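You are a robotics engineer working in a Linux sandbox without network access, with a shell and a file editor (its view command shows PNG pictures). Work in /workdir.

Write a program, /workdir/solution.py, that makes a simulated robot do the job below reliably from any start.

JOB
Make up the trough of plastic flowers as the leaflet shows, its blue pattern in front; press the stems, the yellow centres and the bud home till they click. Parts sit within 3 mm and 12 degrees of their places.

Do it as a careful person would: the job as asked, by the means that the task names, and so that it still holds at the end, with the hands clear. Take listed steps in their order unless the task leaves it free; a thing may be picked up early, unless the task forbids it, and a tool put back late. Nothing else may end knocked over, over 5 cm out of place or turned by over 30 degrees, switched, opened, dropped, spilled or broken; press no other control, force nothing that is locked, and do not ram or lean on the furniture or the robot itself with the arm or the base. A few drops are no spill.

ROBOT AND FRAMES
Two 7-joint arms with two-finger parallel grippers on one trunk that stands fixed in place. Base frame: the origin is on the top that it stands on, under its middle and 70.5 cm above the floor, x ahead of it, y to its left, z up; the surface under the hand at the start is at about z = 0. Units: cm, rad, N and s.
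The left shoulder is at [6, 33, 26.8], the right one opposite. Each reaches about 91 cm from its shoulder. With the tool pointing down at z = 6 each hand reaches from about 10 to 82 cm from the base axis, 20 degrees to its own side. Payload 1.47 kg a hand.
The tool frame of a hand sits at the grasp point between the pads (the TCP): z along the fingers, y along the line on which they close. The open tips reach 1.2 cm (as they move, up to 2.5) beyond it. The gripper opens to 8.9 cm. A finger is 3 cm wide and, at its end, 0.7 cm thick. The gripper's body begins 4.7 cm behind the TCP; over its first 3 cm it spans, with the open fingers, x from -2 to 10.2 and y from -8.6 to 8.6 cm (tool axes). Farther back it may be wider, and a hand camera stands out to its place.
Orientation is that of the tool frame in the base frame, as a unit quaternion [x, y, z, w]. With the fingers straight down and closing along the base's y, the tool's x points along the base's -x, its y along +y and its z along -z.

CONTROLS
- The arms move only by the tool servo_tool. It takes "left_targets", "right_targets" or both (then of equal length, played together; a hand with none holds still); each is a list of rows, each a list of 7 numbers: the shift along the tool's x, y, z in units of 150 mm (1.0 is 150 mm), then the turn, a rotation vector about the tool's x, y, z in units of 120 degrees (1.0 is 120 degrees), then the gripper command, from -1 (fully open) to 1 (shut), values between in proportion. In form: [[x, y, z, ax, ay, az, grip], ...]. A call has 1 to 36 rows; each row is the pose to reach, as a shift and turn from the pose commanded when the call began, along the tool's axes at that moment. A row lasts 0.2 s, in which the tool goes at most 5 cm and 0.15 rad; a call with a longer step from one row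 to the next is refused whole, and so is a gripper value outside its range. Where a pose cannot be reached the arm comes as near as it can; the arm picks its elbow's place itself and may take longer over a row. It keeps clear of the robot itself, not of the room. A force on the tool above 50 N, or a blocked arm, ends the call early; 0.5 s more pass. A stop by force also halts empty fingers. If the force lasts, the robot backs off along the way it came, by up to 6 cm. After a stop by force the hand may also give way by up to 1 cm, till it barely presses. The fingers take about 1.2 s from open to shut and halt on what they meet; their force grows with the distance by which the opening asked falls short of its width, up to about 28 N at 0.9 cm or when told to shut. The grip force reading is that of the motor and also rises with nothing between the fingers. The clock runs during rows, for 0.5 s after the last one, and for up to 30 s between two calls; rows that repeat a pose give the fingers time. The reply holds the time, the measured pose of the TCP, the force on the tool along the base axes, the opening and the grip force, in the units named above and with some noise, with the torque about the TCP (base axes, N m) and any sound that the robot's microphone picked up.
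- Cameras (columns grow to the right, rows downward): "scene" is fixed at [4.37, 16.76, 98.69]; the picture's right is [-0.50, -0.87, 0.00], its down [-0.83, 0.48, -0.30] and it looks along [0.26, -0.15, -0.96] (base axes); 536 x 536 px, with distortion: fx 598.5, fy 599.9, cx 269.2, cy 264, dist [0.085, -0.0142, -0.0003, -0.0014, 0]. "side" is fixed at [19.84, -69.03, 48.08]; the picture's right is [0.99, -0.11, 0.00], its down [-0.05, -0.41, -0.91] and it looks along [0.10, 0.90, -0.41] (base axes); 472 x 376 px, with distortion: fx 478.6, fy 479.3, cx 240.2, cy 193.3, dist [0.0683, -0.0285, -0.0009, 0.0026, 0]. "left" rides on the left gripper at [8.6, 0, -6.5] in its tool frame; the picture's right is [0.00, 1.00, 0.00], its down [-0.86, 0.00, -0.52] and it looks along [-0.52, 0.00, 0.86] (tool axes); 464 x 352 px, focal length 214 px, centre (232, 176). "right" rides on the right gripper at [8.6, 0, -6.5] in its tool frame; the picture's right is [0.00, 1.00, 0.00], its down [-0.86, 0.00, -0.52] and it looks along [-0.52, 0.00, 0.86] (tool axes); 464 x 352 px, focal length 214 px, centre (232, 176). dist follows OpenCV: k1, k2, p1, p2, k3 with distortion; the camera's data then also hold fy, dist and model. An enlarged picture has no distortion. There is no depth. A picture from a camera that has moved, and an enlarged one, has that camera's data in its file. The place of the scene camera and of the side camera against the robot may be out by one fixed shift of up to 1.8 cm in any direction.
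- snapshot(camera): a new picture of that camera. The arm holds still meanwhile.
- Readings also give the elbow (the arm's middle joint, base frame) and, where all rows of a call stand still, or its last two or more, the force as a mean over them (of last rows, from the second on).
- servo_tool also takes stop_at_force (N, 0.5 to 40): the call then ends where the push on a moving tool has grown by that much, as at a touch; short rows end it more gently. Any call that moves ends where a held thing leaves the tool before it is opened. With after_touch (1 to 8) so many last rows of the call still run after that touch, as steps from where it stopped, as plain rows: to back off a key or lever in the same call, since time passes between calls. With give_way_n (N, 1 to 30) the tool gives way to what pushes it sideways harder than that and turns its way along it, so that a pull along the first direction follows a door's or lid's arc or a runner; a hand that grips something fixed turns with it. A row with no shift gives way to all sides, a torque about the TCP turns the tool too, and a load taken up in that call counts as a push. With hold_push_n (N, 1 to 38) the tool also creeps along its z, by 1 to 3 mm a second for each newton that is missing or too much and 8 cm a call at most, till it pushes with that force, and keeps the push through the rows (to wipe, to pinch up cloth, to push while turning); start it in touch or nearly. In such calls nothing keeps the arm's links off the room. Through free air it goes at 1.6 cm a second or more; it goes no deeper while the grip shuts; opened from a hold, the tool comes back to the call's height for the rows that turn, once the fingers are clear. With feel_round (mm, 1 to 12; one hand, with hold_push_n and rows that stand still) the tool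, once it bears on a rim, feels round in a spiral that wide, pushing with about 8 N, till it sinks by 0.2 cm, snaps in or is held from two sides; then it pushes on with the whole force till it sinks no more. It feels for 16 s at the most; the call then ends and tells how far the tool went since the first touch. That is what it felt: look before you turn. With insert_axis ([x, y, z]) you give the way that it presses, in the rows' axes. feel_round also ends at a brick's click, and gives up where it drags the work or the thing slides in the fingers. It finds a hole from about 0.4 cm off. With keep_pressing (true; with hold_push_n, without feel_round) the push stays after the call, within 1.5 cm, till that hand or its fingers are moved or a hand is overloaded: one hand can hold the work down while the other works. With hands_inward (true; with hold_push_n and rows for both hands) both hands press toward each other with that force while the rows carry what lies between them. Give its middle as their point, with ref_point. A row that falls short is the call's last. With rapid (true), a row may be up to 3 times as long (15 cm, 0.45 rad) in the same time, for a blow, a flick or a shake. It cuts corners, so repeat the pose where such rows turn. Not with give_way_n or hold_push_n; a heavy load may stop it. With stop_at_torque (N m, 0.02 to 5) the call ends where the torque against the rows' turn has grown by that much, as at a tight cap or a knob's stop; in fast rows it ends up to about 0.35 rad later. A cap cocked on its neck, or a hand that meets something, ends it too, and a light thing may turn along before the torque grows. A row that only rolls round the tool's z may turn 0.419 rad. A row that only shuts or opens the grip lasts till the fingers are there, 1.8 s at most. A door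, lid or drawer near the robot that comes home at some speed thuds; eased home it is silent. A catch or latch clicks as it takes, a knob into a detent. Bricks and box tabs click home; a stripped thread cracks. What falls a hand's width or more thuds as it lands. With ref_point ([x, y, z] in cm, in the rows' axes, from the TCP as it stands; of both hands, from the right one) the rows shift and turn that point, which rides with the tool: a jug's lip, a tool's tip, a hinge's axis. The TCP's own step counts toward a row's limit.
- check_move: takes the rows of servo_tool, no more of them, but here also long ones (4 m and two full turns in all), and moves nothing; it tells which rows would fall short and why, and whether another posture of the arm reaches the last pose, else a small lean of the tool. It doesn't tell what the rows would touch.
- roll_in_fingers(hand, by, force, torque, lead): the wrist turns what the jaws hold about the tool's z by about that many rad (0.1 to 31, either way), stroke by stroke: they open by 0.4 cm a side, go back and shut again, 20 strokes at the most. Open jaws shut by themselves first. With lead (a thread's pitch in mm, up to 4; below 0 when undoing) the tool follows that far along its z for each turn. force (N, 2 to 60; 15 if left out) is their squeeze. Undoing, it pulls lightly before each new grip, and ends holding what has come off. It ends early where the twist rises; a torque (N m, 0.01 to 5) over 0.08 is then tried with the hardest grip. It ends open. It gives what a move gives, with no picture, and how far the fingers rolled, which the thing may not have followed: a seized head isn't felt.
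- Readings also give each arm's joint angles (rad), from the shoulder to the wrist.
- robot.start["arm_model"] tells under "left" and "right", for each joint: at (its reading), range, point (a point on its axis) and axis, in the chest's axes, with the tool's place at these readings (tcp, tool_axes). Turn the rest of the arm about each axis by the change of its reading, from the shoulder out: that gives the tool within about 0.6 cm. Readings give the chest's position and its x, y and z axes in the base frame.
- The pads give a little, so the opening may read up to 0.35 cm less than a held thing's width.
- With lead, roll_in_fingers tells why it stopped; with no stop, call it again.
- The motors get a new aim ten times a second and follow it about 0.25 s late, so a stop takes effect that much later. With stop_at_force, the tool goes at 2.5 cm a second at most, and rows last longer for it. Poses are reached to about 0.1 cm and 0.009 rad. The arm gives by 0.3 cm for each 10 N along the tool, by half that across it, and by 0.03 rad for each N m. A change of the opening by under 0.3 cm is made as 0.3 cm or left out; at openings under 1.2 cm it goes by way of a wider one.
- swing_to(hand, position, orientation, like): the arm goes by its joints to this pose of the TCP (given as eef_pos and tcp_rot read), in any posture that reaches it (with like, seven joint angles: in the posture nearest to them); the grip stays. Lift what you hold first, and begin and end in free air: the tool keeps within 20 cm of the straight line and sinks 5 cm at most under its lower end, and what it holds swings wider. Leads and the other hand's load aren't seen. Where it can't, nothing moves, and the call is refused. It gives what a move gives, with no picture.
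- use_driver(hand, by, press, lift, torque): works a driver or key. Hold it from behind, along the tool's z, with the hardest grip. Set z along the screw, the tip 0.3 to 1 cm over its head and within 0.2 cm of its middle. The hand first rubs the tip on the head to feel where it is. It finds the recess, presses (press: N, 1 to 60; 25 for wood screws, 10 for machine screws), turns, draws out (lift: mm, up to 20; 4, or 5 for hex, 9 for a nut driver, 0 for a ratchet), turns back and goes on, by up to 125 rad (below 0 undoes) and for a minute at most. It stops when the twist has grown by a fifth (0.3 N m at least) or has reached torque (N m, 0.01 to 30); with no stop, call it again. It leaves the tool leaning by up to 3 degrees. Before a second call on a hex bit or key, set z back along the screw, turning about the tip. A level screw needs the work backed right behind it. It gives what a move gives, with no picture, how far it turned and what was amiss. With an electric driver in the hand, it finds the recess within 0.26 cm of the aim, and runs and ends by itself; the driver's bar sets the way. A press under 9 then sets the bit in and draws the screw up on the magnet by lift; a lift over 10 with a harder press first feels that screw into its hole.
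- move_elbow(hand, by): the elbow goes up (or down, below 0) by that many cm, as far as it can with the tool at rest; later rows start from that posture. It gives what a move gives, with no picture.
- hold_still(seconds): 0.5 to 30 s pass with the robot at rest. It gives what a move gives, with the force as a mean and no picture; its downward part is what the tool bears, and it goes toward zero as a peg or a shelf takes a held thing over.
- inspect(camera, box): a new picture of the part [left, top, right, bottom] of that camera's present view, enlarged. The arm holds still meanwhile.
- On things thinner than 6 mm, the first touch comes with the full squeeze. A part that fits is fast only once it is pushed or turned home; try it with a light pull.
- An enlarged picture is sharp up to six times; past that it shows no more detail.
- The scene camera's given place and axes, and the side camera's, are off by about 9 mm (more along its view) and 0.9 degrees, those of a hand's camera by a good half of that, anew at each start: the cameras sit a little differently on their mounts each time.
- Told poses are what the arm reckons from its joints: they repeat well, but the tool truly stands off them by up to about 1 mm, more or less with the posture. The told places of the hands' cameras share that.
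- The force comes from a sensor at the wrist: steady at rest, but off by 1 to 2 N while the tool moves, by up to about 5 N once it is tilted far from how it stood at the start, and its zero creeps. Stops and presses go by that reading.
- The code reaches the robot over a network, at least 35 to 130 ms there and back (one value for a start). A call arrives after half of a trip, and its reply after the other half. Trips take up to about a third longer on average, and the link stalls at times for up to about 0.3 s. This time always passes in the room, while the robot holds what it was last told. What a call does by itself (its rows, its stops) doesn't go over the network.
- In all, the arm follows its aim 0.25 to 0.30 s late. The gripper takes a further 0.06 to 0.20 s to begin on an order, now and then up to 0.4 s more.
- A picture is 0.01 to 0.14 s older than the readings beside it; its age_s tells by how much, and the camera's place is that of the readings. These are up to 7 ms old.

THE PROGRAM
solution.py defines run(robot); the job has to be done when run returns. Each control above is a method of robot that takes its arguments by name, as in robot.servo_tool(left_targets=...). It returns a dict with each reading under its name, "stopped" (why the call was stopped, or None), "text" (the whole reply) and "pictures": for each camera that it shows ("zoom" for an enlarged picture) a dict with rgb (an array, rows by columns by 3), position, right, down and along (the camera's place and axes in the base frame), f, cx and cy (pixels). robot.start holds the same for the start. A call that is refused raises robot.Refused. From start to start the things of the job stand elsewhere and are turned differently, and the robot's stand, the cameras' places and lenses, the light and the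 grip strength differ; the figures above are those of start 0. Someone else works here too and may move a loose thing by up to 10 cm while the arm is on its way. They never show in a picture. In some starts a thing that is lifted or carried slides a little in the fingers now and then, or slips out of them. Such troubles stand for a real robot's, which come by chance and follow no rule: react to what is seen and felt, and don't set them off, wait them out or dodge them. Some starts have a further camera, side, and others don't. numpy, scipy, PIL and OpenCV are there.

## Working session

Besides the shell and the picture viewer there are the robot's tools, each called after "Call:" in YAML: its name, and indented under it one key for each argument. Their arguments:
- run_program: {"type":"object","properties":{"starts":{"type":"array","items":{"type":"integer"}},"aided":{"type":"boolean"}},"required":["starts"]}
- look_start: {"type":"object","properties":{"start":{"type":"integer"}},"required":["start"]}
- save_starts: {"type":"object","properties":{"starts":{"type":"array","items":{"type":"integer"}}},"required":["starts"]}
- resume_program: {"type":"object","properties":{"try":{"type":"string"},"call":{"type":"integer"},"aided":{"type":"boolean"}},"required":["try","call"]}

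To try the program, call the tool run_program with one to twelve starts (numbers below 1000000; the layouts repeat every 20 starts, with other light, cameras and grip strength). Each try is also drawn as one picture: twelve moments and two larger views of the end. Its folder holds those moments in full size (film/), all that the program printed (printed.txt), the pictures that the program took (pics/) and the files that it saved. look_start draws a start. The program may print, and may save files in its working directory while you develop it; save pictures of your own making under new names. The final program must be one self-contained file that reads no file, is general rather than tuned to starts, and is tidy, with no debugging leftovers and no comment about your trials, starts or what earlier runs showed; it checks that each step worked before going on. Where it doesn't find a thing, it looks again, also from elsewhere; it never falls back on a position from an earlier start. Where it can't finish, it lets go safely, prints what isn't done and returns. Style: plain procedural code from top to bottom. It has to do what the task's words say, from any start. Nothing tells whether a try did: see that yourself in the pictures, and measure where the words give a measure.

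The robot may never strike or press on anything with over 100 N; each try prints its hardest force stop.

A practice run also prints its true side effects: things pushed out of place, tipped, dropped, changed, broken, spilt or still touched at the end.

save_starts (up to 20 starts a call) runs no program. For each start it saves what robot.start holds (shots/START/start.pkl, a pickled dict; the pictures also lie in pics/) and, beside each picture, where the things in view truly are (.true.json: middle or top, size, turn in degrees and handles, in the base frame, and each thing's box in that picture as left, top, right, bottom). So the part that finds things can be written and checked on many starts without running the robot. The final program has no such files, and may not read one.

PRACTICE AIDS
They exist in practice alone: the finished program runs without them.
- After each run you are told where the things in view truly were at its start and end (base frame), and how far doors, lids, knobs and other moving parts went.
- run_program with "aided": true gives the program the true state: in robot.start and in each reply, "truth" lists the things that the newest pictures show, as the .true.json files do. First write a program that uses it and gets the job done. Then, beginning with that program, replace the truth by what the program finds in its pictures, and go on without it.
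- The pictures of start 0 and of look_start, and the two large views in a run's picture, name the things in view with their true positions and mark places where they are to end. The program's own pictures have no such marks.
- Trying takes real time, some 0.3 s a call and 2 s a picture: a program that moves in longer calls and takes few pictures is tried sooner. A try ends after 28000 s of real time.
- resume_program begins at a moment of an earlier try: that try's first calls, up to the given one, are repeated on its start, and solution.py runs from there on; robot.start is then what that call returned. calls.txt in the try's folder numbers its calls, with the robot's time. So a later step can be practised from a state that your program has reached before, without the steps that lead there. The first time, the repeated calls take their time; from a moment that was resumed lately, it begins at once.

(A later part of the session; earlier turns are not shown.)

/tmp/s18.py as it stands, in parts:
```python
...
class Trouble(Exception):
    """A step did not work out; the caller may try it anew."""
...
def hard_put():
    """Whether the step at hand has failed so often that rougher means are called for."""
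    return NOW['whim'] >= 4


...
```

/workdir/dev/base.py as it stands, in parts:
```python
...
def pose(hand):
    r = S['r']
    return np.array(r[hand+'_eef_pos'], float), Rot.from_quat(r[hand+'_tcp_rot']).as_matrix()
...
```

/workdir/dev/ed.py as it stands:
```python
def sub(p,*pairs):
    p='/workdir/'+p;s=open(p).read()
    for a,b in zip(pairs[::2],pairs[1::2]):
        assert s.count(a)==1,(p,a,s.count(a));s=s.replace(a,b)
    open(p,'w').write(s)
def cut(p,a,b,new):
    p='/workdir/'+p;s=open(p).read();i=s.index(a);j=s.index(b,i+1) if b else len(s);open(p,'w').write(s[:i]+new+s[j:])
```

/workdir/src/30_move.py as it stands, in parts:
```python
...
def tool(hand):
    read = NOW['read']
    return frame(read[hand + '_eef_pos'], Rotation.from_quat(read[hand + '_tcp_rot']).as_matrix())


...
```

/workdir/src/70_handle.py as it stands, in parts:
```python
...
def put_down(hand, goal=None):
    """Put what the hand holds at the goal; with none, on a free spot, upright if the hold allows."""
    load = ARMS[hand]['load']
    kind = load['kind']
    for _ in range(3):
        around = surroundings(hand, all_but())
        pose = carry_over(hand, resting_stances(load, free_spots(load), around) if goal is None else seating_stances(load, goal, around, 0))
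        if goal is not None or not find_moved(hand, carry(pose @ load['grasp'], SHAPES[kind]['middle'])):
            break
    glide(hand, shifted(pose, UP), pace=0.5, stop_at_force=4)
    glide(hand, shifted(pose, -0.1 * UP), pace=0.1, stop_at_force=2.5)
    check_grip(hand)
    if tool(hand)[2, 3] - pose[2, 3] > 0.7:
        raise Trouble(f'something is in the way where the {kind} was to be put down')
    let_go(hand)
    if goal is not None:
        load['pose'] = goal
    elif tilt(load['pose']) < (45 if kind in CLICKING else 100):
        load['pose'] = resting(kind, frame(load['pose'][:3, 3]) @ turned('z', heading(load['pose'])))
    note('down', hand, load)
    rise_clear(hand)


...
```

```bash
cd /workdir; cat src/55_find.py src/58_places.py; cat dev/mkx.sh dev/t11.py
```

```text
# ---------------------------------------------------------------- finding the parts

TOPS = dict(rack=(2, 9.5, 3), trough=(10.75, 4.1, SOIL))


def ground(points, inset=0.25):
    """Height of the table, the board, the rack or the soil under each point."""
    tops = on_bench([BOARD]) + [(thing['pose'], TOPS[thing['kind']]) for thing in all_but() if thing['kind'] in TOPS]
    height = np.zeros(points.shape[:-1])
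    for pose, (x, y, z) in tops:
        height = np.maximum(height, (abs(carry(inv(pose), points)[..., :2]) < [x - inset, y - inset]).all(-1) * (pose[2, 3] + z))
    return height


def resting(kind, pose):
    cloud = carry(pose, SHAPES[kind]['cloud'])
    return shifted(pose, (ground(cloud) - cloud[:, 2]).max() * UP)


def middle_of(thing):
    return carry(thing['pose'], SHAPES[thing['kind']]['middle'])


def attitudes(kind, upright):
    """Ways in which a part may lie, as rotations."""
    period = SHAPES[kind]['period']
    slopes = [90] if kind in RODS else [0] if upright else [0, 18, 36, 54, 72, 90, 108, 126, 144, 162, 180]
    step = 4 if kind in RODS else 20
    angles = [(turn, slope, spin - turn * (period != ROUND)) for slope in slopes
              for turn in np.linspace(0, 360, max(1, round(360 / step * np.sin(np.radians(slope)))), endpoint=False)
              for spin in np.linspace(0, period, round(period / 15), endpoint=False)]
    return Rotation.from_euler('ZYZ', angles, degrees=True).as_matrix()


def likely_poses(kind, colour, place, views, others, axes, count):
    """Of these attitudes, resting near the place, the few whose silhouettes best cover the colour."""
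    form, cell = SHAPES[kind], 0.2
    reach = 0.7 * form['radius'] + 0.3
    shifts = level_grid((0, 0), (reach, reach), max(cell, reach / 14), 0).reshape(-1, 3)
    clouds = np.einsum('hij,nj->hni', axes, form['cloud'] - form['middle']) + [*place[:2], 0]
    heights = (ground(clouds[:, ::3], 0.6) - clouds[:, ::3, 2]).max(1)
    clouds[..., 2] += heights[:, None]
    middle = np.r_[place[:2], np.median(heights)]
    inner, outer = int((form['radius'] + 0.8) / cell), int(1.45 * reach / cell) + 1
    score = np.zeros((len(axes), len(shifts)), np.float32)
    for view in views:
        lens = eye(view)[:3, 3]
        sight, span = unit(middle - lens), np.linalg.norm(middle - lens)
        across = unit(np.cross(sight, eye(view)[:3, 0]))
        plane = np.array([across, np.cross(sight, across)])
        grid = middle + level_grid((0, 0), [(inner + outer) * cell] * 2, cell, 0)[..., :2] @ plane
        windows = np.lib.stride_tricks.sliding_window_view(votes(view, colour, grid, others), [2 * inner + 1] * 2)
        windows = windows[tuple(np.round(shifts @ plane.T / cell).astype(int).T + outer)].reshape(len(shifts), -1)
        cells = (clouds - lens) @ plane.T * (span / cell / ((clouds - lens) @ sight))[..., None]
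        cells = np.clip(np.round(cells).astype(int) + inner, 1, 2 * inner - 1)
        masks = np.zeros((len(axes), 2 * inner + 1, 2 * inner + 1), np.uint8)
        masks[np.arange(len(axes))[:, None], cells[..., 0], cells[..., 1]] = 1
        masks = cv2.morphologyEx(masks.reshape(-1, 2 * inner + 1), cv2.MORPH_CLOSE, np.ones((2, 2)), anchor=(0, 0))
        score += masks.reshape(len(axes), -1).astype(np.float32) @ windows.T.astype(np.float32)
    chosen = []
    for k in np.argsort(-score.max(1)):
        if all(axes[k, :, 2] @ axes[j, :, 2] < 0.87 for j in chosen):
            chosen.append(k)
        if len(chosen) == count:
            break
    return [frame(np.r_[place[:2], heights[k]] + shifts[score[k].argmax()], axes[k]) @ frame(-form['middle']) for k in chosen]


def settled(kind, colour, pose, views, others):
    """Fit a loose part, and keep it to what it rests on; returns its pose and how well it fits."""
    form = SHAPES[kind]
    pose, share = fit(form, colour, pose, views, others, doubt=(0.5, 0.5, 0.5, 15, 15, 15), reaches=(0.5, 0.4, 0.3, 0.2, 0.12))
    middle = carry(pose, form['middle'])
    if form['period'] == ROUND:
        pose = frame(middle) @ turned('z', np.degrees(np.arctan2(pose[1, 2], pose[0, 2]))) @ turned('y', tilt(pose)) @ frame(-form['middle'])
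    flat = frame(middle) @ turned('z', heading(pose)) @ frame(-form['middle'])
    if tilt(pose) < 9 and abs(resting(kind, flat)[2, 3] - flat[2, 3]) < 0.4:
        level, found = fit(form, colour, resting(kind, flat), views, others, doubt=(0.5, 0.5, 0.02, 0.5, 0.5, 15), reaches=(0.3, 0.2, 0.12))
        if found > share - 0.08:
            return level, found + 0.04
    hover = pose[2, 3] - resting(kind, pose)[2, 3]
    return shifted(pose, -hover * UP * (abs(hover) < 0.25)), share - 0.25 * np.clip(abs(hover) - 0.25, 0, 1)


def without(views, colour, *ignored):
    """The views made blind to what the hand holds and to known things of this colour; and the points of all that may hide a part."""
    things, blind = all_but(*ignored), []
    for view in views:
        load = ARMS[view['hand']]['load']
        held = [dict(load, pose=tool_in(view) @ load['grasp'])] if load else []
        blind.append(blind_to(view, held + [thing for thing in things if thing['colour'] == colour]))
    return blind, points_of(things)


def identify(kinds, colour, place, views, others):
    """Which of these kinds lies near the place, how, and how well that fits."""
    near = level_grid(place[:2], (2, 2), 0.5, place[2])
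    seen = [in_sight(view, near, others).mean() * (view['f'] / pixels(view, place)[1]) ** 0.3 for view in views]
    views = [views[k] for k in np.argsort(seen)[::-1][:4] if seen[k] > 0.5 * max(seen)]
    others = others[np.linalg.norm(others[:, :2] - place[:2], axis=1) < 6 + others[:, 2]]
    best = (None, None, 0.)
    for upright in (True, False):
        for kind in kinds:
            if upright and kind in RODS + ('centre',):
                continue
            for guess in likely_poses(kind, colour, place, views[:3], others, attitudes(kind, upright), 5):
                best = max(best, (kind, *settled(kind, colour, guess, views, others)), key=lambda result: result[2])
        if best[2] > 0.85 and tilt(best[1]) < 2:
            break
    return best


def missing():
    wanted = [(kind, colour) for kind, colour, _ in LEAFLET]
    for thing in THINGS:
        if (thing['kind'], thing['colour']) in wanted:
            wanted.remove((thing['kind'], thing['colour']))
    return wanted


def search_grid(middle, half):
    grid = level_grid(middle[:2], half, 0.25, 0)
    return grid + (ground(grid) + 0.9)[..., None] * UP


def strange_colour(views, colour, grid):
    """For each point of a grid, how plainly the views show this colour there though no known thing accounts for it."""
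    blind, others = without(views, colour)
    ballots = np.array([votes(view, colour, grid, others, on_bench(FURNITURE)) for view in blind])
    vivid = [np.linalg.norm(chroma(sample(view['smooth'], pixels(view, grid)[0])), axis=2) for view in blind]
    share = (np.maximum(ballots, 0) * np.clip(1.5 * np.array(vivid), 0, 1)).sum(0) / (abs(ballots).sum(0) + 0.5)
    free = np.min([np.linalg.norm(grid[..., :2] - ARMS[hand]['shoulder'][:2], axis=2) for hand in HANDS], axis=0) > 7
    return ndimage.gaussian_filter(share * free, 2)


def add_part(kinds, colour, views, grid, share):
    """Add to the things the part that lies where the colour is plainest, if it is one; returns the places that are dealt with."""
    place = peak = grid.reshape(-1, 3)[share.argmax()]
    for _ in range(4):
        weights = share ** 2 * (np.linalg.norm(grid[..., :2] - place[:2], axis=2) < 2.5)
        place = np.tensordot(weights, grid, 2) / weights.sum()
    kind, pose, found = identify(kinds, colour, place, *without(views, colour))
    if found <= 0.55:
        return np.array([place, peak])
    THINGS.append(dict(kind=kind, colour=colour, pose=pose))
    return np.vstack([place, peak, points_of(THINGS[-1:])[:-1]])


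def find_parts(views):
    """Search the views for the parts whose places are not known."""
    grid = search_grid(NOW['bench'][:3, 3], (26, 38))
    for colour in sorted({own for _, own in missing()}, key=COLOURS.index):
        share = strange_colour(views, colour, grid)
        for _ in range(24):
            kinds = sorted({kind for kind, own in missing() if own == colour})
            if not kinds or share.max() < 0.2:
                break
            spent = add_part(kinds, colour, views, grid, share)
            share[cKDTree(spent[:, :2]).query(grid[..., :2], distance_upper_bound=1.3)[0] < 1.3] = 0


def find_moved(hand, place):
    """Look for parts that have been moved to the board round this place; returns whether there are any."""
    grid, known = search_grid(place, (7, 7)), len(THINGS)
    views = [look(hand, grid[::8, ::8].reshape(-1, 3))]
    for colour in COLOURS:
        kinds = sorted({thing['kind'] for thing in loose_parts() if thing['colour'] == colour} - set(RODS))
        share = strange_colour(views, colour, grid) * (abs(ground(grid) - BOARD_TOP) < 0.3)
        if kinds and share.max() > 0.45:
            add_part(kinds, colour, views, grid, share)
        note('moved', colour, share.max(), grid.reshape(-1, 3)[share.argmax()], THINGS[known:], views)
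    return len(THINGS) > known


def find_rods(views):
    """Search for missing stems, and the bud, where they stand upright; tell them by their outlines and heights."""
    kinds = [kind for kind, _ in missing() if kind in RODS]
    blind, others = without(views, 'green')
    grid = level_grid(carry(NOW['bench'], [3, 0, 0])[:2], (16, 28), 0.2, 0)
    score = ndimage.gaussian_filter(sum(votes(view, 'green', grid + z * UP, others) for view in blind for z in range(5, 13)), 1)
    heights, fits, scores = np.arange(8, 20, 0.25), [], []
    while kinds and len(fits) < len(kinds) + 4 and score.max() > 8:
        place = grid.reshape(-1, 3)[score.argmax()] + BOARD_TOP * UP
        score[np.linalg.norm(grid - place, axis=2) < 3] = 0
        green = sum(votes(view, 'green', place + heights[None, :, None] * UP, others)[0] for view in blind)
        fits.append([fit(SHAPES[kind], 'green', frame(place), blind, others, doubt=(0.3, 0.3, 0.03, 0.5, 0.5, 0.01), reaches=(0.4, 0.3, 0.2))
                     for kind in kinds])
        scores.append([share + green[heights < (14.2 if kind == 'bud' else SHAPES[kind]['height'])].sum() / 300
                       for kind, (_, share) in zip(kinds, fits[-1])])
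    for slot, k in zip(*linear_sum_assignment(np.reshape(scores, (len(fits), len(kinds))), maximize=True)):
        if fits[slot][k][1] > 0.3:
            THINGS.append(dict(kind=kinds[k], colour='green', pose=fits[slot][k][0]))


def place_rack():
    """The rack lies along the row in which the stems and the bud stand at the start."""
    places = np.array([thing['pose'][:3, 3] for thing in THINGS if thing['kind'] in RODS])
    if len(places) < len(RODS):
        raise Trouble('the stems were not all found in their rack')
    along = np.linalg.svd(places - places.mean(0))[2][0]
    THINGS.append(dict(kind='rack', colour='wood', pose=frame([*places.mean(0)[:2], BOARD_TOP]) @ turned('z', np.degrees(np.arctan2(-along[0], along[1])))))


# ---------------------------------------------------------------- the parts' places

def the_trough():
    return next(thing for thing in THINGS if thing['kind'] == 'trough')


def seated(hole=None):
    """What has been put in or over this hole, from the stem up; or over any hole."""
    return sorted((thing for thing in THINGS if 'hole' in thing and hole in (None, thing['hole'])), key=lambda thing: thing['pose'][2, 3])


def in_place(kind, hole):
    return next((thing for thing in seated(hole) if thing['kind'] == kind), None)


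def loose_parts():
    return [thing for thing in all_but() if 'hole' not in thing and thing['kind'] not in TOPS]


def in_trough(thing):
    return (abs(carry(inv(the_trough()['pose']), middle_of(thing))[:2]) < np.add(TOPS['trough'][:2], 0.5)).all()


def doubt_flowers():
    """Something may have brushed the flowers: the top part of each is to be looked at again, unless it has clicked home."""
    for hole in range(len(BLOOMS)):
        for thing in seated(hole)[-1:]:
            thing['done'] = thing['home']


def seat(kind, hole):
    """The pose in which a part is to end, and how far above that it first meets its hole or pin."""
    trough = the_trough()['pose']
    stem = trough @ frame(HOLES[hole] - FOOT_DEPTH * UP)
    if kind in RODS:
        return stem, FOOT_DEPTH
    stem = seated(hole)[0]['pose'] if seated(hole) else stem
    length = SHAPES[RODS[hole]]['height']
    height = COLLAR if kind == 'leaf' else length - PIN + STACK[kind]
    return frame(carry(stem, height * UP)) @ turned('z', heading(trough) + 60 * (kind == 'leaf')), length - height


def on_stem(kind, colour, hole, views, others, rises, spins):
    """Fit a part over this hole, starting from these heights above its seat and these turns; returns the best pose and its share."""
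    goal = seat(kind, hole)[0]
    return max((fit(SHAPES[kind], colour, frame(rise * UP) @ goal @ turned('z', spin), views, others, doubt=(0.12, 0.12, 0.2, 2, 2, 15),
                    reaches=NEAR, any_edge=True) for rise, spin in product(rises, spins)), key=lambda result: result[1])


def still_to_come(lines=LEAFLET):
    """The parts of these lines that are not in the trough yet, as they will stand there."""
    return [dict(kind=kind, colour=colour, pose=seat(kind, hole)[0]) for kind, colour, hole in lines if not in_place(kind, hole)]
#!/bin/bash
cd /workdir; cat src/*.py dev/log.py dev/$1.py > solution.py; python -m py_compile solution.py
import traceback
_run=run
def run(robot):
    try: _run(robot);say('END swings',NOW.get('swings'))
    except Exception: say(traceback.format_exc()[-900:]);print(traceback.format_exc()[-300:])
    finally: finish()
```

```bash
cd /workdir; export OMP_NUM_THREADS=1 OPENBLAS_NUM_THREADS=1; grep -n "def grab\|between\|held" dev/mock.py | head -30; python - <<'E'
exec(open('dev/ed.py').read())
sub('src/70_handle.py', "    if tool(hand)[2, 3] - pose[2, 3] > 0.7:\n        raise Trouble(f'something is in the way", "    if tool(hand)[2, 3] - pose[2, 3] > (np.inf if hard_put() else 0.7):\n        raise Trouble(f'something is in the way")
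E
grep -n "something is in the way" -B2 src/70_handle.py; cat src/30_move.py
```

```text
53:        s.start=st;s.r={k:v for k,v in st.items() if k not in('pictures','arm_model')};s.held={'left':None,'right':None};s.pics=0;s.calls=0
54:        s.P={h:frame(st[h+'_eef_pos'],Rot.from_quat(st[h+'_tcp_rot']).as_matrix()) for h in s.held};s.cmd=dict(s.P);s.gap={h:8.87 for h in s.held};s.F={h:0 for h in s.held};s.warned=set()
58:            r[h+'_eef_pos']=list(P[:3,3].round(2));r[h+'_tcp_rot']=list(Rot.from_matrix(P[:3,:3]).as_quat().round(3));r[h+'_finger_gap']=s.gap[h];r[h+'_contact_force']=[0,0,s.F[h]];r[h+'_grasp_force']=20. if s.held[h] else 0.1
68:        if s.held[h]: s.held[h]['pose']=P@s.held[h]['g']
72:        w=s.held[hand]
74:            s.held[hand]=None;s.gap[hand]=.1;R=[turned('z',0),turned('x',180)][rng.random()<float(os.environ.get('FLIP',0))] if w['kind'] in('leaf','calyx','large','small') else turned('y',90)
96:        w=s.held[h]
115:                    if not s.held[h]: w['pose']=shifted(w['pose'],[0,0,-.14])
119:            want=min((1-row[6])*4.45,8.87);w=s.held[h]
121:                s.held[h]=None;z,on=s.floor(w,w['pose']);fall=w['pose'][2,3]-z;w['pose']=shifted(w['pose'],[0,0,-fall]);s.F[h]=0;s.cmd[h]=s.P[h]
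131:                        u['g']=shifted(inv(s.P[h])@u['pose'],[0,-(q[:,1].max()+q[:,1].min())/2,0]);s.held[h]=u;u['pose']=s.P[h]@u['g'];want=np.ptp(q[:,1]);break
133:            b=hand_balls(s.gap[h]);p=carry(s.P[h],b[:,:3]);room=min((G['cKDTree'](s.pts(s.held[h])).query(p)[0]-b[:,3]).min(),(p[:,2]-b[:,3]-ground(p)).min())
306-    check_grip(hand)
307-    if tool(hand)[2, 3] - pose[2, 3] > (np.inf if hard_put() else 0.7):
308:        raise Trouble(f'something is in the way where the {kind} was to be put down')

# ---------------------------------------------------------------- clearance

BOARD_TOP = 0.8
# A zone is the pose of its middle and its half sizes. Those of the furniture are given from
# the bench frame, which lies on the table under the trough's place on the board.
FURNITURE = [
    (frame([2.45, 46.75, 0]) @ turned('z', -9.4), (11, 16.8, 41.5)),   # trolley
    (frame([2.45, 46.75, 43]) @ turned('z', -9.4), (12.5, 18.8, 1.5)), # room over its top, which the forearm passes
    (frame([26.75, 52.5, 0]) @ turned('z', 4), (8.8, 20.3, 110)),      # shelves
    (frame([6, -45, 0]), (17, 15.5, 7.5)),                             # mallet and box
    (frame([38.5, -53.5, 0]), (21.5, 16.5, 30)),                       # cans and bottle
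    (frame([30.1, 2, 11.1]) @ turned('y', 27), (5, 21.2, 15.5))]       # leaflet
BOARD = (frame([3, 0, 0]), (14.5, 27, BOARD_TOP))
TABLE = (frame([45, 15, -5]), (55, 105, 5))
POST = (frame([0.25, 0, 0]), (8.25, 6, 110))
# The fingers are to stay out of the cups on the stems, whose petals would catch on them.
LIDS = dict(small=lathe([(0.9, 1.8), (1.3, 1.8), (1.7, 1.8)])[0][0], large=lathe([(2.6, 2.45), (3.0, 2.45)], 48)[0][0])
FREE_AIR = 1.2
STIFF = 0.1


def on_bench(zones):
    return [(NOW['bench'] @ pose, half) for pose, half in zones]


def points_of(things):
    return np.vstack([carry(thing['pose'], SHAPES[thing['kind']]['cloud']) for thing in things] + [[0, 0, -99]])


def all_but(*things):
    """The things that stand about, less these and less what a hand holds."""
    left_out = [*things, *(ARMS[hand]['load'] for hand in HANDS)]
    return [thing for thing in THINGS if not any(thing is other for other in left_out)]


def forget(thing):
    THINGS[:] = [other for other in THINGS if other is not thing]


def surroundings(hand, things, parked=False, margin=0.):
    """All that this hand's arm has to keep off: zones, points of things, and the robot with a margin."""
    other = HANDS[hand == 'left']
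    joints = ARMS[other]['park'] if parked else joints_now(other)
    balls = hand_balls(WIDEST)[::4]
    robot = [np.c_[arm_points(other, joints)[0], ARM_BALLS[:, 3] + 1.4],
             np.c_[carry(tool_at(other, joints), balls[:, :3]), balls[:, 3] + 2.8]]
    for x, y, z in (ARMS[h]['shoulder'] for h in HANDS):
        robot.append([(x, y, height, 7.5 if height < 3 else 8.3) for height in np.linspace(0, z - 3, 10)])
    points = np.vstack([points_of(things), *(carry(thing['pose'], LIDS[thing['kind']]) for thing in things if thing['kind'] in LIDS and 'hole' in thing)])
    return dict(zones=[(inv(pose), half) for pose, half in on_bench(FURNITURE + [BOARD] + NOW['unknown']) + [TABLE, POST]],
                things=cKDTree(points), sketch=cKDTree(thinned(points, 0.8)),
                robot=np.vstack(robot) + [0, 0, 0, margin], others=len(robot[0]) + len(robot[1]),
                flowers=cKDTree(points_of([thing for thing in things if 'hole' in thing and thing['kind'] not in RODS])))


def room_at(points, radii, around, robot, enough=4.0, leeway=0.):
    """Least gap between each set of balls and the surroundings, as far as it matters. Balls with leeway may come nearer to the robot."""
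    flat = points.reshape(-1, 3)
    reach = enough + radii.max()
    gap = around['sketch' if radii.min() > 4 else 'things'].query(flat, distance_upper_bound=reach)[0]
    robot = robot[np.linalg.norm(robot[:, :3] - np.clip(robot[:, :3], flat.min(0), flat.max(0)), axis=1) < reach + robot[:, 3]]
    gap = np.minimum(gap, (cdist(flat, robot[:, :3]) - robot[:, 3]).min(1, initial=99) + np.resize(leeway, len(flat)))
    for inward, half in around['zones']:
        beyond = np.maximum(abs(carry(inward, flat)) - half, 0)
        gap = np.minimum(gap, np.sqrt(np.einsum('ij,ij->i', beyond, beyond)))
    return np.minimum((gap.reshape(points.shape[:2]) - radii).min(1), enough)


def hand_room(poses, balls, around, enough=4.0):
    poses = np.asarray(poses)
    points = np.einsum('nij,kj->nki', poses[:, :3, :3], balls[:, :3]) + poses[:, None, :3, 3]
    return room_at(points, balls[:, 3], around, around['robot'], enough, 1.4 * (abs(balls[:, 0]) > 4))


def arm_room(hand, joints, around):
    """Least gap of the arm to its surroundings and to itself, for each row of joint angles."""
    points, far = arm_points(hand, joints), ARM_LINK >= 4
    robot = around['robot'] - [0, 0, 0, 1.3]
    room = np.minimum(room_at(points[:, far], ARM_BALLS[far, 3], around, robot),
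                      room_at(points[:, ~far], ARM_BALLS[~far, 3], around, robot[:around['others']]))
    origins, axes = links(hand, joints)
    ends = origins[:, 6, None] + np.einsum('nij,kj->nki', axes[:, 6], [[0, 0, -2], [0, 0, -9], [8.9, 0, -7], [-4.2, 0, -9]])
    ends, radii = np.concatenate([ends, points[:, far]], 1), np.r_[3, 4.5, 2.3, 2.6, ARM_BALLS[far, 3]]
    own = np.linalg.norm(ends[:, :, None] - points[:, None, ARM_LINK == 1], axis=3) - radii[:, None] - 7.0
    load = ARMS[hand]['load']
    if load is not None and load['kind'] in RODS:
        rod = carry(load['grasp'], np.linspace(-3, SHAPES[load['kind']]['height'], 6)[:, None] * UP)
        rod = origins[:, 6, None] + np.einsum('nij,kj->nki', axes[:, 6], rod)
        room = np.minimum(room, (np.linalg.norm(rod[:, :, None] - points[:, None], axis=3) - ARM_BALLS[:, 3] - 2).min((1, 2)))
    return np.minimum(room, own.min((1, 2)))


def load_balls(thing, grasp):
    """Balls round a thing that is held; grasp is its pose in the tool frame."""
    cloud = thinned(SHAPES[thing['kind']]['cloud'], 0.7 + 0.8 * (thing['kind'] == 'trough'))
    return np.c_[carry(grasp, cloud), np.full(len(cloud), 0.1)]


def carried_balls(hand):
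    """The hand with what it holds; a hanging stem gets room to slide down."""
    arm = ARMS[hand]
    balls = hand_balls(NOW['read'][hand + '_finger_gap'])
    if arm['load'] is None:
        return balls
    grasp = arm['load']['grasp']
    slid = [[*carry(grasp, -depth * UP), 0.5] for depth in range(1, 4 if arm['load']['kind'] in RODS and tilt(tool(hand) @ grasp) < 30 else 0)]
    return np.vstack([balls, load_balls(arm['load'], grasp), *slid])


def best_postures(hand, poses, around, first=None):
    """Postures for the first pose, best first, from which the arm can glide through all the poses; and their costs."""
    first = joints = postures(hand, poses[0], 120) if first is None else first
    usual = abs(first[:, 2]) + 0.6 * abs(first[:, 4]) + 0.15 * abs(first - joints_now(hand)).sum(1)
    cost = usual
    for k, pose in enumerate(poses):
        if not len(first):
            break
        if k:
            joints = led(hand, joints, straight(poses[k - 1], pose, 6))[-1]
        nimble, room, slack = agility(hand, joints), arm_room(hand, joints, around), spare(joints, ARMS[hand]['range'])
        awkward = 6 * np.maximum(0.45 - slack, 0) + 6 * np.clip(-spare(joints, NATURAL), 0, 1)
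        cost = np.maximum(cost, usual + awkward.sum(1) + 30 * np.maximum(0.22 - nimble, 0) + 1.5 * (4 - room))
        good = (nimble > STIFF) & (room > 0.5) & (slack.min(1) > 0.05)
        good &= np.linalg.norm(links(hand, joints)[0][:, 6] - pose[:3, 3], axis=1) < 0.6
        ranks = [n for n in np.argsort(cost) if good[n]][:80]
        first, joints, usual, cost = first[ranks], joints[ranks], usual[ranks], cost[ranks]
    return first, cost


def between(a, b):
    """Postures on the straight line from a to b, a small move of the tool apart."""
    return np.linspace(a, b, int(abs(b - a) @ [8, 8, 6, 6, 4, 4, 4] * 2.5) + 2)


def find_way(hand, goal, around, patience):
    """Postures that lead to the goal along straight, clear lines of the joints; two trees grow till they meet."""
    start, balls, chance = joints_now(hand), carried_balls(hand), NOW['chance']

    def room(joints):
        origins, axes = links(hand, joints)
        poses = np.concatenate([axes[:, 6], origins[:, 6, :, None]], 2)
        return np.min([arm_room(hand, joints, around), hand_room(poses, balls, around), 14 * agility(hand, joints)], axis=0)

    ends = np.minimum(room(np.array([start, goal])) - 0.25, FREE_AIR)

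    def clear(a, b, margin):
        for joints in (np.linspace(a, b, 7), between(a, b)):
            need = np.minimum(*(end + margin ** 2 * abs(joints - near).max(1) for end, near in zip(ends, (start, goal))))
            if (room(joints) < np.minimum(need, margin)).any():
                return False
        return True

    if clear(start, goal, 2.0):
        return [start, goal]
    trees = [[[start]], [[goal]]]
    for turn in range(patience):
        margin, side = 2.0 if turn < 250 else 1.1, turn % 2
        root = trees[side][0][0]
        if turn < 8:
            lifted = np.vstack([postures(hand, shifted(tool_at(hand, root), (5 + 3 * turn) * UP)), root])[:-1]
            aim = lifted[np.linalg.norm(lifted - root, axis=1).argmin()] if len(lifted) else root
        else:
            aim = root + (trees[1 - side][0][0] - root) * chance.uniform(0, 1, 7) ** 2 + chance.normal(0, chance.uniform(0.1, 0.7), 7)
            aim = np.clip(aim, *(ARMS[hand]['range'] + [0.15, -0.15]).T)
        branch = min(trees[side], key=lambda way: np.linalg.norm(way[-1] - aim))
        stop = branch[-1] + (aim - branch[-1]) / max(1, np.linalg.norm(aim - branch[-1]) / chance.uniform(0.3, 1.5 + 2 * (turn < 8)))
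        if not clear(branch[-1], stop, margin):
            continue
        trees[side].append([*branch, stop])
        for other in sorted(trees[1 - side], key=lambda way: np.linalg.norm(way[-1] - stop))[:3]:
            if clear(stop, other[-1], margin):
                way = [*branch, stop, *other[::-1]][::1 - 2 * side]
                short = [0]
                while short[-1] < len(way) - 1:
                    short.append(next(k for k in range(len(way) - 1, short[-1], -1) if k == short[-1] + 1 or clear(way[short[-1]], way[k], margin)))
                return [way[k] for k in short]
    return []


# ---------------------------------------------------------------- moves

def order(control, **arguments):
    """Call one of the robot's controls and keep its readings."""
    try:
        reply = getattr(NOW['robot'], control)(**arguments)
    except NOW['robot'].Refused as refusal:
        raise Trouble(f'{control} was refused: {refusal}') from None
    if 'left_eef_pos' in reply:
        NOW['read'] = reply
    NOW['clicks'] += any(line.startswith('heard') and ('snap' in line or 'click' in line) for line in reply.get('text', '').splitlines())
    NOW['settled'] = control in ('hold_still', 'snapshot', 'inspect')
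    return reply


def tool(hand):
    read = NOW['read']
    return frame(read[hand + '_eef_pos'], Rotation.from_quat(read[hand + '_tcp_rot']).as_matrix())


def joints_now(hand):
    return np.array(NOW['read'][hand + '_joint angles'], float)


def force(hand):
    return np.array(NOW['read'][hand + '_contact_force'], float)


def opening(hand):
    return NOW['read'][hand + '_finger_gap']


def gripping(hand):
    return opening(hand) > 0.35 and NOW['read'][hand + '_grasp_force'] > 2


def check_grip(hand):
    load = ARMS[hand]['load']
    if load is not None and not gripping(hand):
        ARMS[hand]['load'] = None
        forget(load)
        raise Lost(f"the {load['colour']} {load['kind']} is not in the fingers")


def rows_for(hand, steps):
    """The arguments that take the tool through these steps from its present pose."""
    grip = np.clip(1 - 2 * ARMS[hand]['gap'] / WIDEST, -1, 1)
    steps = np.array(steps)
    turns = Rotation.from_matrix(steps[:, :3, :3]).as_rotvec(degrees=True)
    return {hand + '_targets': np.c_[steps[:, :3, 3] / 15, turns / 120, [grip] * len(steps)].tolist()}


def servo(hand, step, pace=3.0, rest=0, **options):
    """Move by a step given in the tool frame, at most pace cm a row, then rest some rows."""
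    shift, turn = step[:3, 3], Rotation.from_matrix(step[:3, :3]).as_rotvec()
    count = int(np.clip(np.ceil(max(np.linalg.norm(shift) / pace, np.linalg.norm(turn) / 0.1)), 1, 36 - rest))
    steps = [nudged(np.eye(4), np.r_[shift, turn] * k / count) for k in [*range(1, count + 1), *[count] * rest]]
    return order('servo_tool', **rows_for(hand, steps), **options)


def slide(hand, by, **options):
    """Shift the tool by a vector given in the base frame."""
    return servo(hand, frame(tool(hand)[:3, :3].T @ by), **options)


def glide(hand, pose, **options):
    """Go straight to a pose nearby."""
    return servo(hand, inv(tool(hand)) @ pose, **options)


def set_gap(hand, gap):
    ARMS[hand]['gap'] = float(np.clip(gap, 0, WIDEST))
    return servo(hand, np.eye(4))


def lead_through(hand, poses):
    """Lead the tool through poses that lie close together, in as few rows as its speed allows; returns whether it got there."""
    rows = []
    for pose, following in zip(poses, [*poses[1:], None]):
        if following is None or np.max(np.divide(apart(rows[-1] if rows else tool(hand), following), [3.5, 5.7])) > 1:
            rows.append(pose)
    for k in range(0, len(rows), 28):
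        stopped = order('servo_tool', **rows_for(hand, inv(tool(hand)) @ rows[k:k + 28]))['stopped']
        check_grip(hand)
        if stopped:
            raise Trouble(f'the {hand} arm was stopped on its way')
        if np.dot(apart(tool(hand), rows[k:k + 28][-1]), [1, 0.2]) > 1:
            return False
    return True


def take_posture(hand, joints):
    """Swing the elbow round to a posture nearby; returns whether the arm stands so now."""
    pose = tool_at(hand, joints)
    with suppress(Trouble):
        order('swing_to', hand=hand, position=pose[:3, 3].tolist(), like=joints.tolist(),
              orientation=Rotation.from_matrix(pose[:3, :3]).as_quat().tolist())
    check_grip(hand)
    return np.linalg.norm(np.ptp(links(hand, [joints, joints_now(hand)])[0], axis=0), axis=1).max() < 4


def travel(hand, way, around, will_do):
    """Lead the tool along a way; returns whether it got to the end.

    The arm picks its own postures. If they will not do, it is brought back to those of the way
    now and then; that cannot be done while its upper arm stands straight up.
    """
    legs = [between(a, b)[1:] for a, b in zip(way, way[1:])]
    while legs:
        planned = np.vstack(legs)
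        poses = [tool_at(hand, joints) for joints in planned]
        own = led(hand, joints_now(hand), poses)[:, 0]
        astray = (spare(own, ARMS[hand]['range']).min(1) < 0.06) | (agility(hand, own) < np.minimum(0.7 * agility(hand, planned), 2 * STIFF))
        astray |= arm_room(hand, own, around) < np.minimum(arm_room(hand, planned, around) - 0.5, 1.5)
        if astray.any() or not will_do(own[-1]):
            astray |= (abs(own - planned).max(1) > 0.3) & (abs(planned[:, 1]) > 0.1)
        count = np.append(astray[:len(legs[0])], True).argmax()
        if not lead_through(hand, poses[:count]) or count < len(legs[0]) and not take_posture(hand, planned[count]):
            return False
        legs = [leg for leg in (legs[0][count + 1:], *legs[1:]) if len(leg)]
    return will_do(joints_now(hand)) or take_posture(hand, way[-1])


def swing(hand, goals, will_do):
    """Go through free air to the first of these postures that there is a way to, or to another that will do as well; returns whether it did."""
    around = surroundings(hand, all_but())
    ways = (find_way(hand, goal, around, patience) for patience, goal in product((250, 600, 2000), goals[:32:8]))
    return any(way and travel(hand, way, around, will_do) for way in ways)


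def choose_parking():
    """Each arm waits to its own side; the left one turns as far from the bench as its shoulder has room for."""
    ARMS['right']['park'] = np.array([-0.4, -0.6, 0, 2.0, 0, 1.7, 0]) * ARMS['right']['signs']
    sweep = np.array([[turn, -0.2, 0, 1.3, 0, 2.0, 0] for turn in np.arange(0.85, 2.9, 0.2)]) * ARMS['left']['signs']
    room = arm_room('left', sweep, surroundings('left', [], parked=True))
    ARMS['left']['park'] = sweep[np.flatnonzero(np.r_[True, (np.minimum.accumulate(room) > 2.3)[1:]])[-1]]


def is_parked(hand):
    return apart(tool(hand), tool_at(hand, ARMS[hand]['park']))[0] < 3


def park(hand):
    goal, play = ARMS[hand]['park'], 0.15 if hand == 'left' else 0.6
    if not is_parked(hand) and not swing(hand, [goal], lambda joints: abs(joints - goal).max() < play):
        raise Trouble(f'the {hand} arm cannot get out of the way')


def in_reach(hand, poses):
    """Whether the robot says that it can glide through these poses."""
    return 'fall short' not in order('check_move', **rows_for(hand, inv(tool(hand)) @ poses))['text']


def go_to(hand, poses, gap=None):
    """Go to the first pose, in a posture from which the arm can glide through the others; returns whether the robot agrees."""
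    park(HANDS[hand == 'left'])
    around = surroundings(hand, all_but())
    if gap is not None:
        if hand_room([tool(hand)], hand_balls(gap), around)[0] < 1:
            slide(hand, 4 * UP, stop_at_force=8)
        set_gap(hand, gap)
    goals, costs = best_postures(hand, poses, around)
    if not len(goals):
        return False

    def cost(joints):
        return min([np.inf, *best_postures(hand, poses, around, joints[None])[1]])

    return swing(hand, goals, lambda joints: cost(joints) < costs[0] + 1.5) and cost(joints_now(hand)) < np.inf and in_reach(hand, poses)


def can_glide(hand, poses, around, room=0.8):
    """Whether the hand, with what it holds, can go straight through these poses from where it is."""
    poses = [tool(hand), *poses]
    path = [pose for a, b in zip(poses, poses[1:]) for pose in straight(a, b, 1)]
    return (hand_room(path, carried_balls(hand), around, 1.5).min() >= room
            and len(best_postures(hand, poses, around, joints_now(hand)[None])[0]) > 0)
```

```bash
cd /workdir; bash dev/mkx.sh t11; rm -rf src_bak_034; cp -r src src_bak_034; sed -n 125,134p dev/mock.py | cut -c1-260; df -h . | tail -1; du -sh runs
```

```text
                w=None
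            if not w:
                for u in W:
                    q=carry(inv(s.P[h])@u['pose'],SHAPES[u['kind']]['cloud']);tip=tip_reach(want)
                    q=q[(abs(q[:,0])<1.45)&(q[:,2]<tip-.1)&(q[:,2]>tip-4)&(abs(q[:,1])<s.gap[h]/2+.1)]
                    if len(q)>3 and np.ptp(q[:,1])>want and want<s.gap[h]:
                        u['g']=shifted(inv(s.P[h])@u['pose'],[0,-(q[:,1].max()+q[:,1].min())/2,0]);s.held[h]=u;u['pose']=s.P[h]@u['g'];want=np.ptp(q[:,1]);break
                s.gap[h]=want
            b=hand_balls(s.gap[h]);p=carry(s.P[h],b[:,:3]);room=min((G['cKDTree'](s.pts(s.held[h])).query(p)[0]-b[:,3]).min(),(p[:,2]-b[:,3]-ground(p)).min())
            if room<-.08 and s.gap[h]>.3: s.warn(f'TOUCH {h} {s.P[h][:3,3]} {room:.2f}')
/dev/vda        252G  5.1G   77G   7% /
3.0G	runs
```

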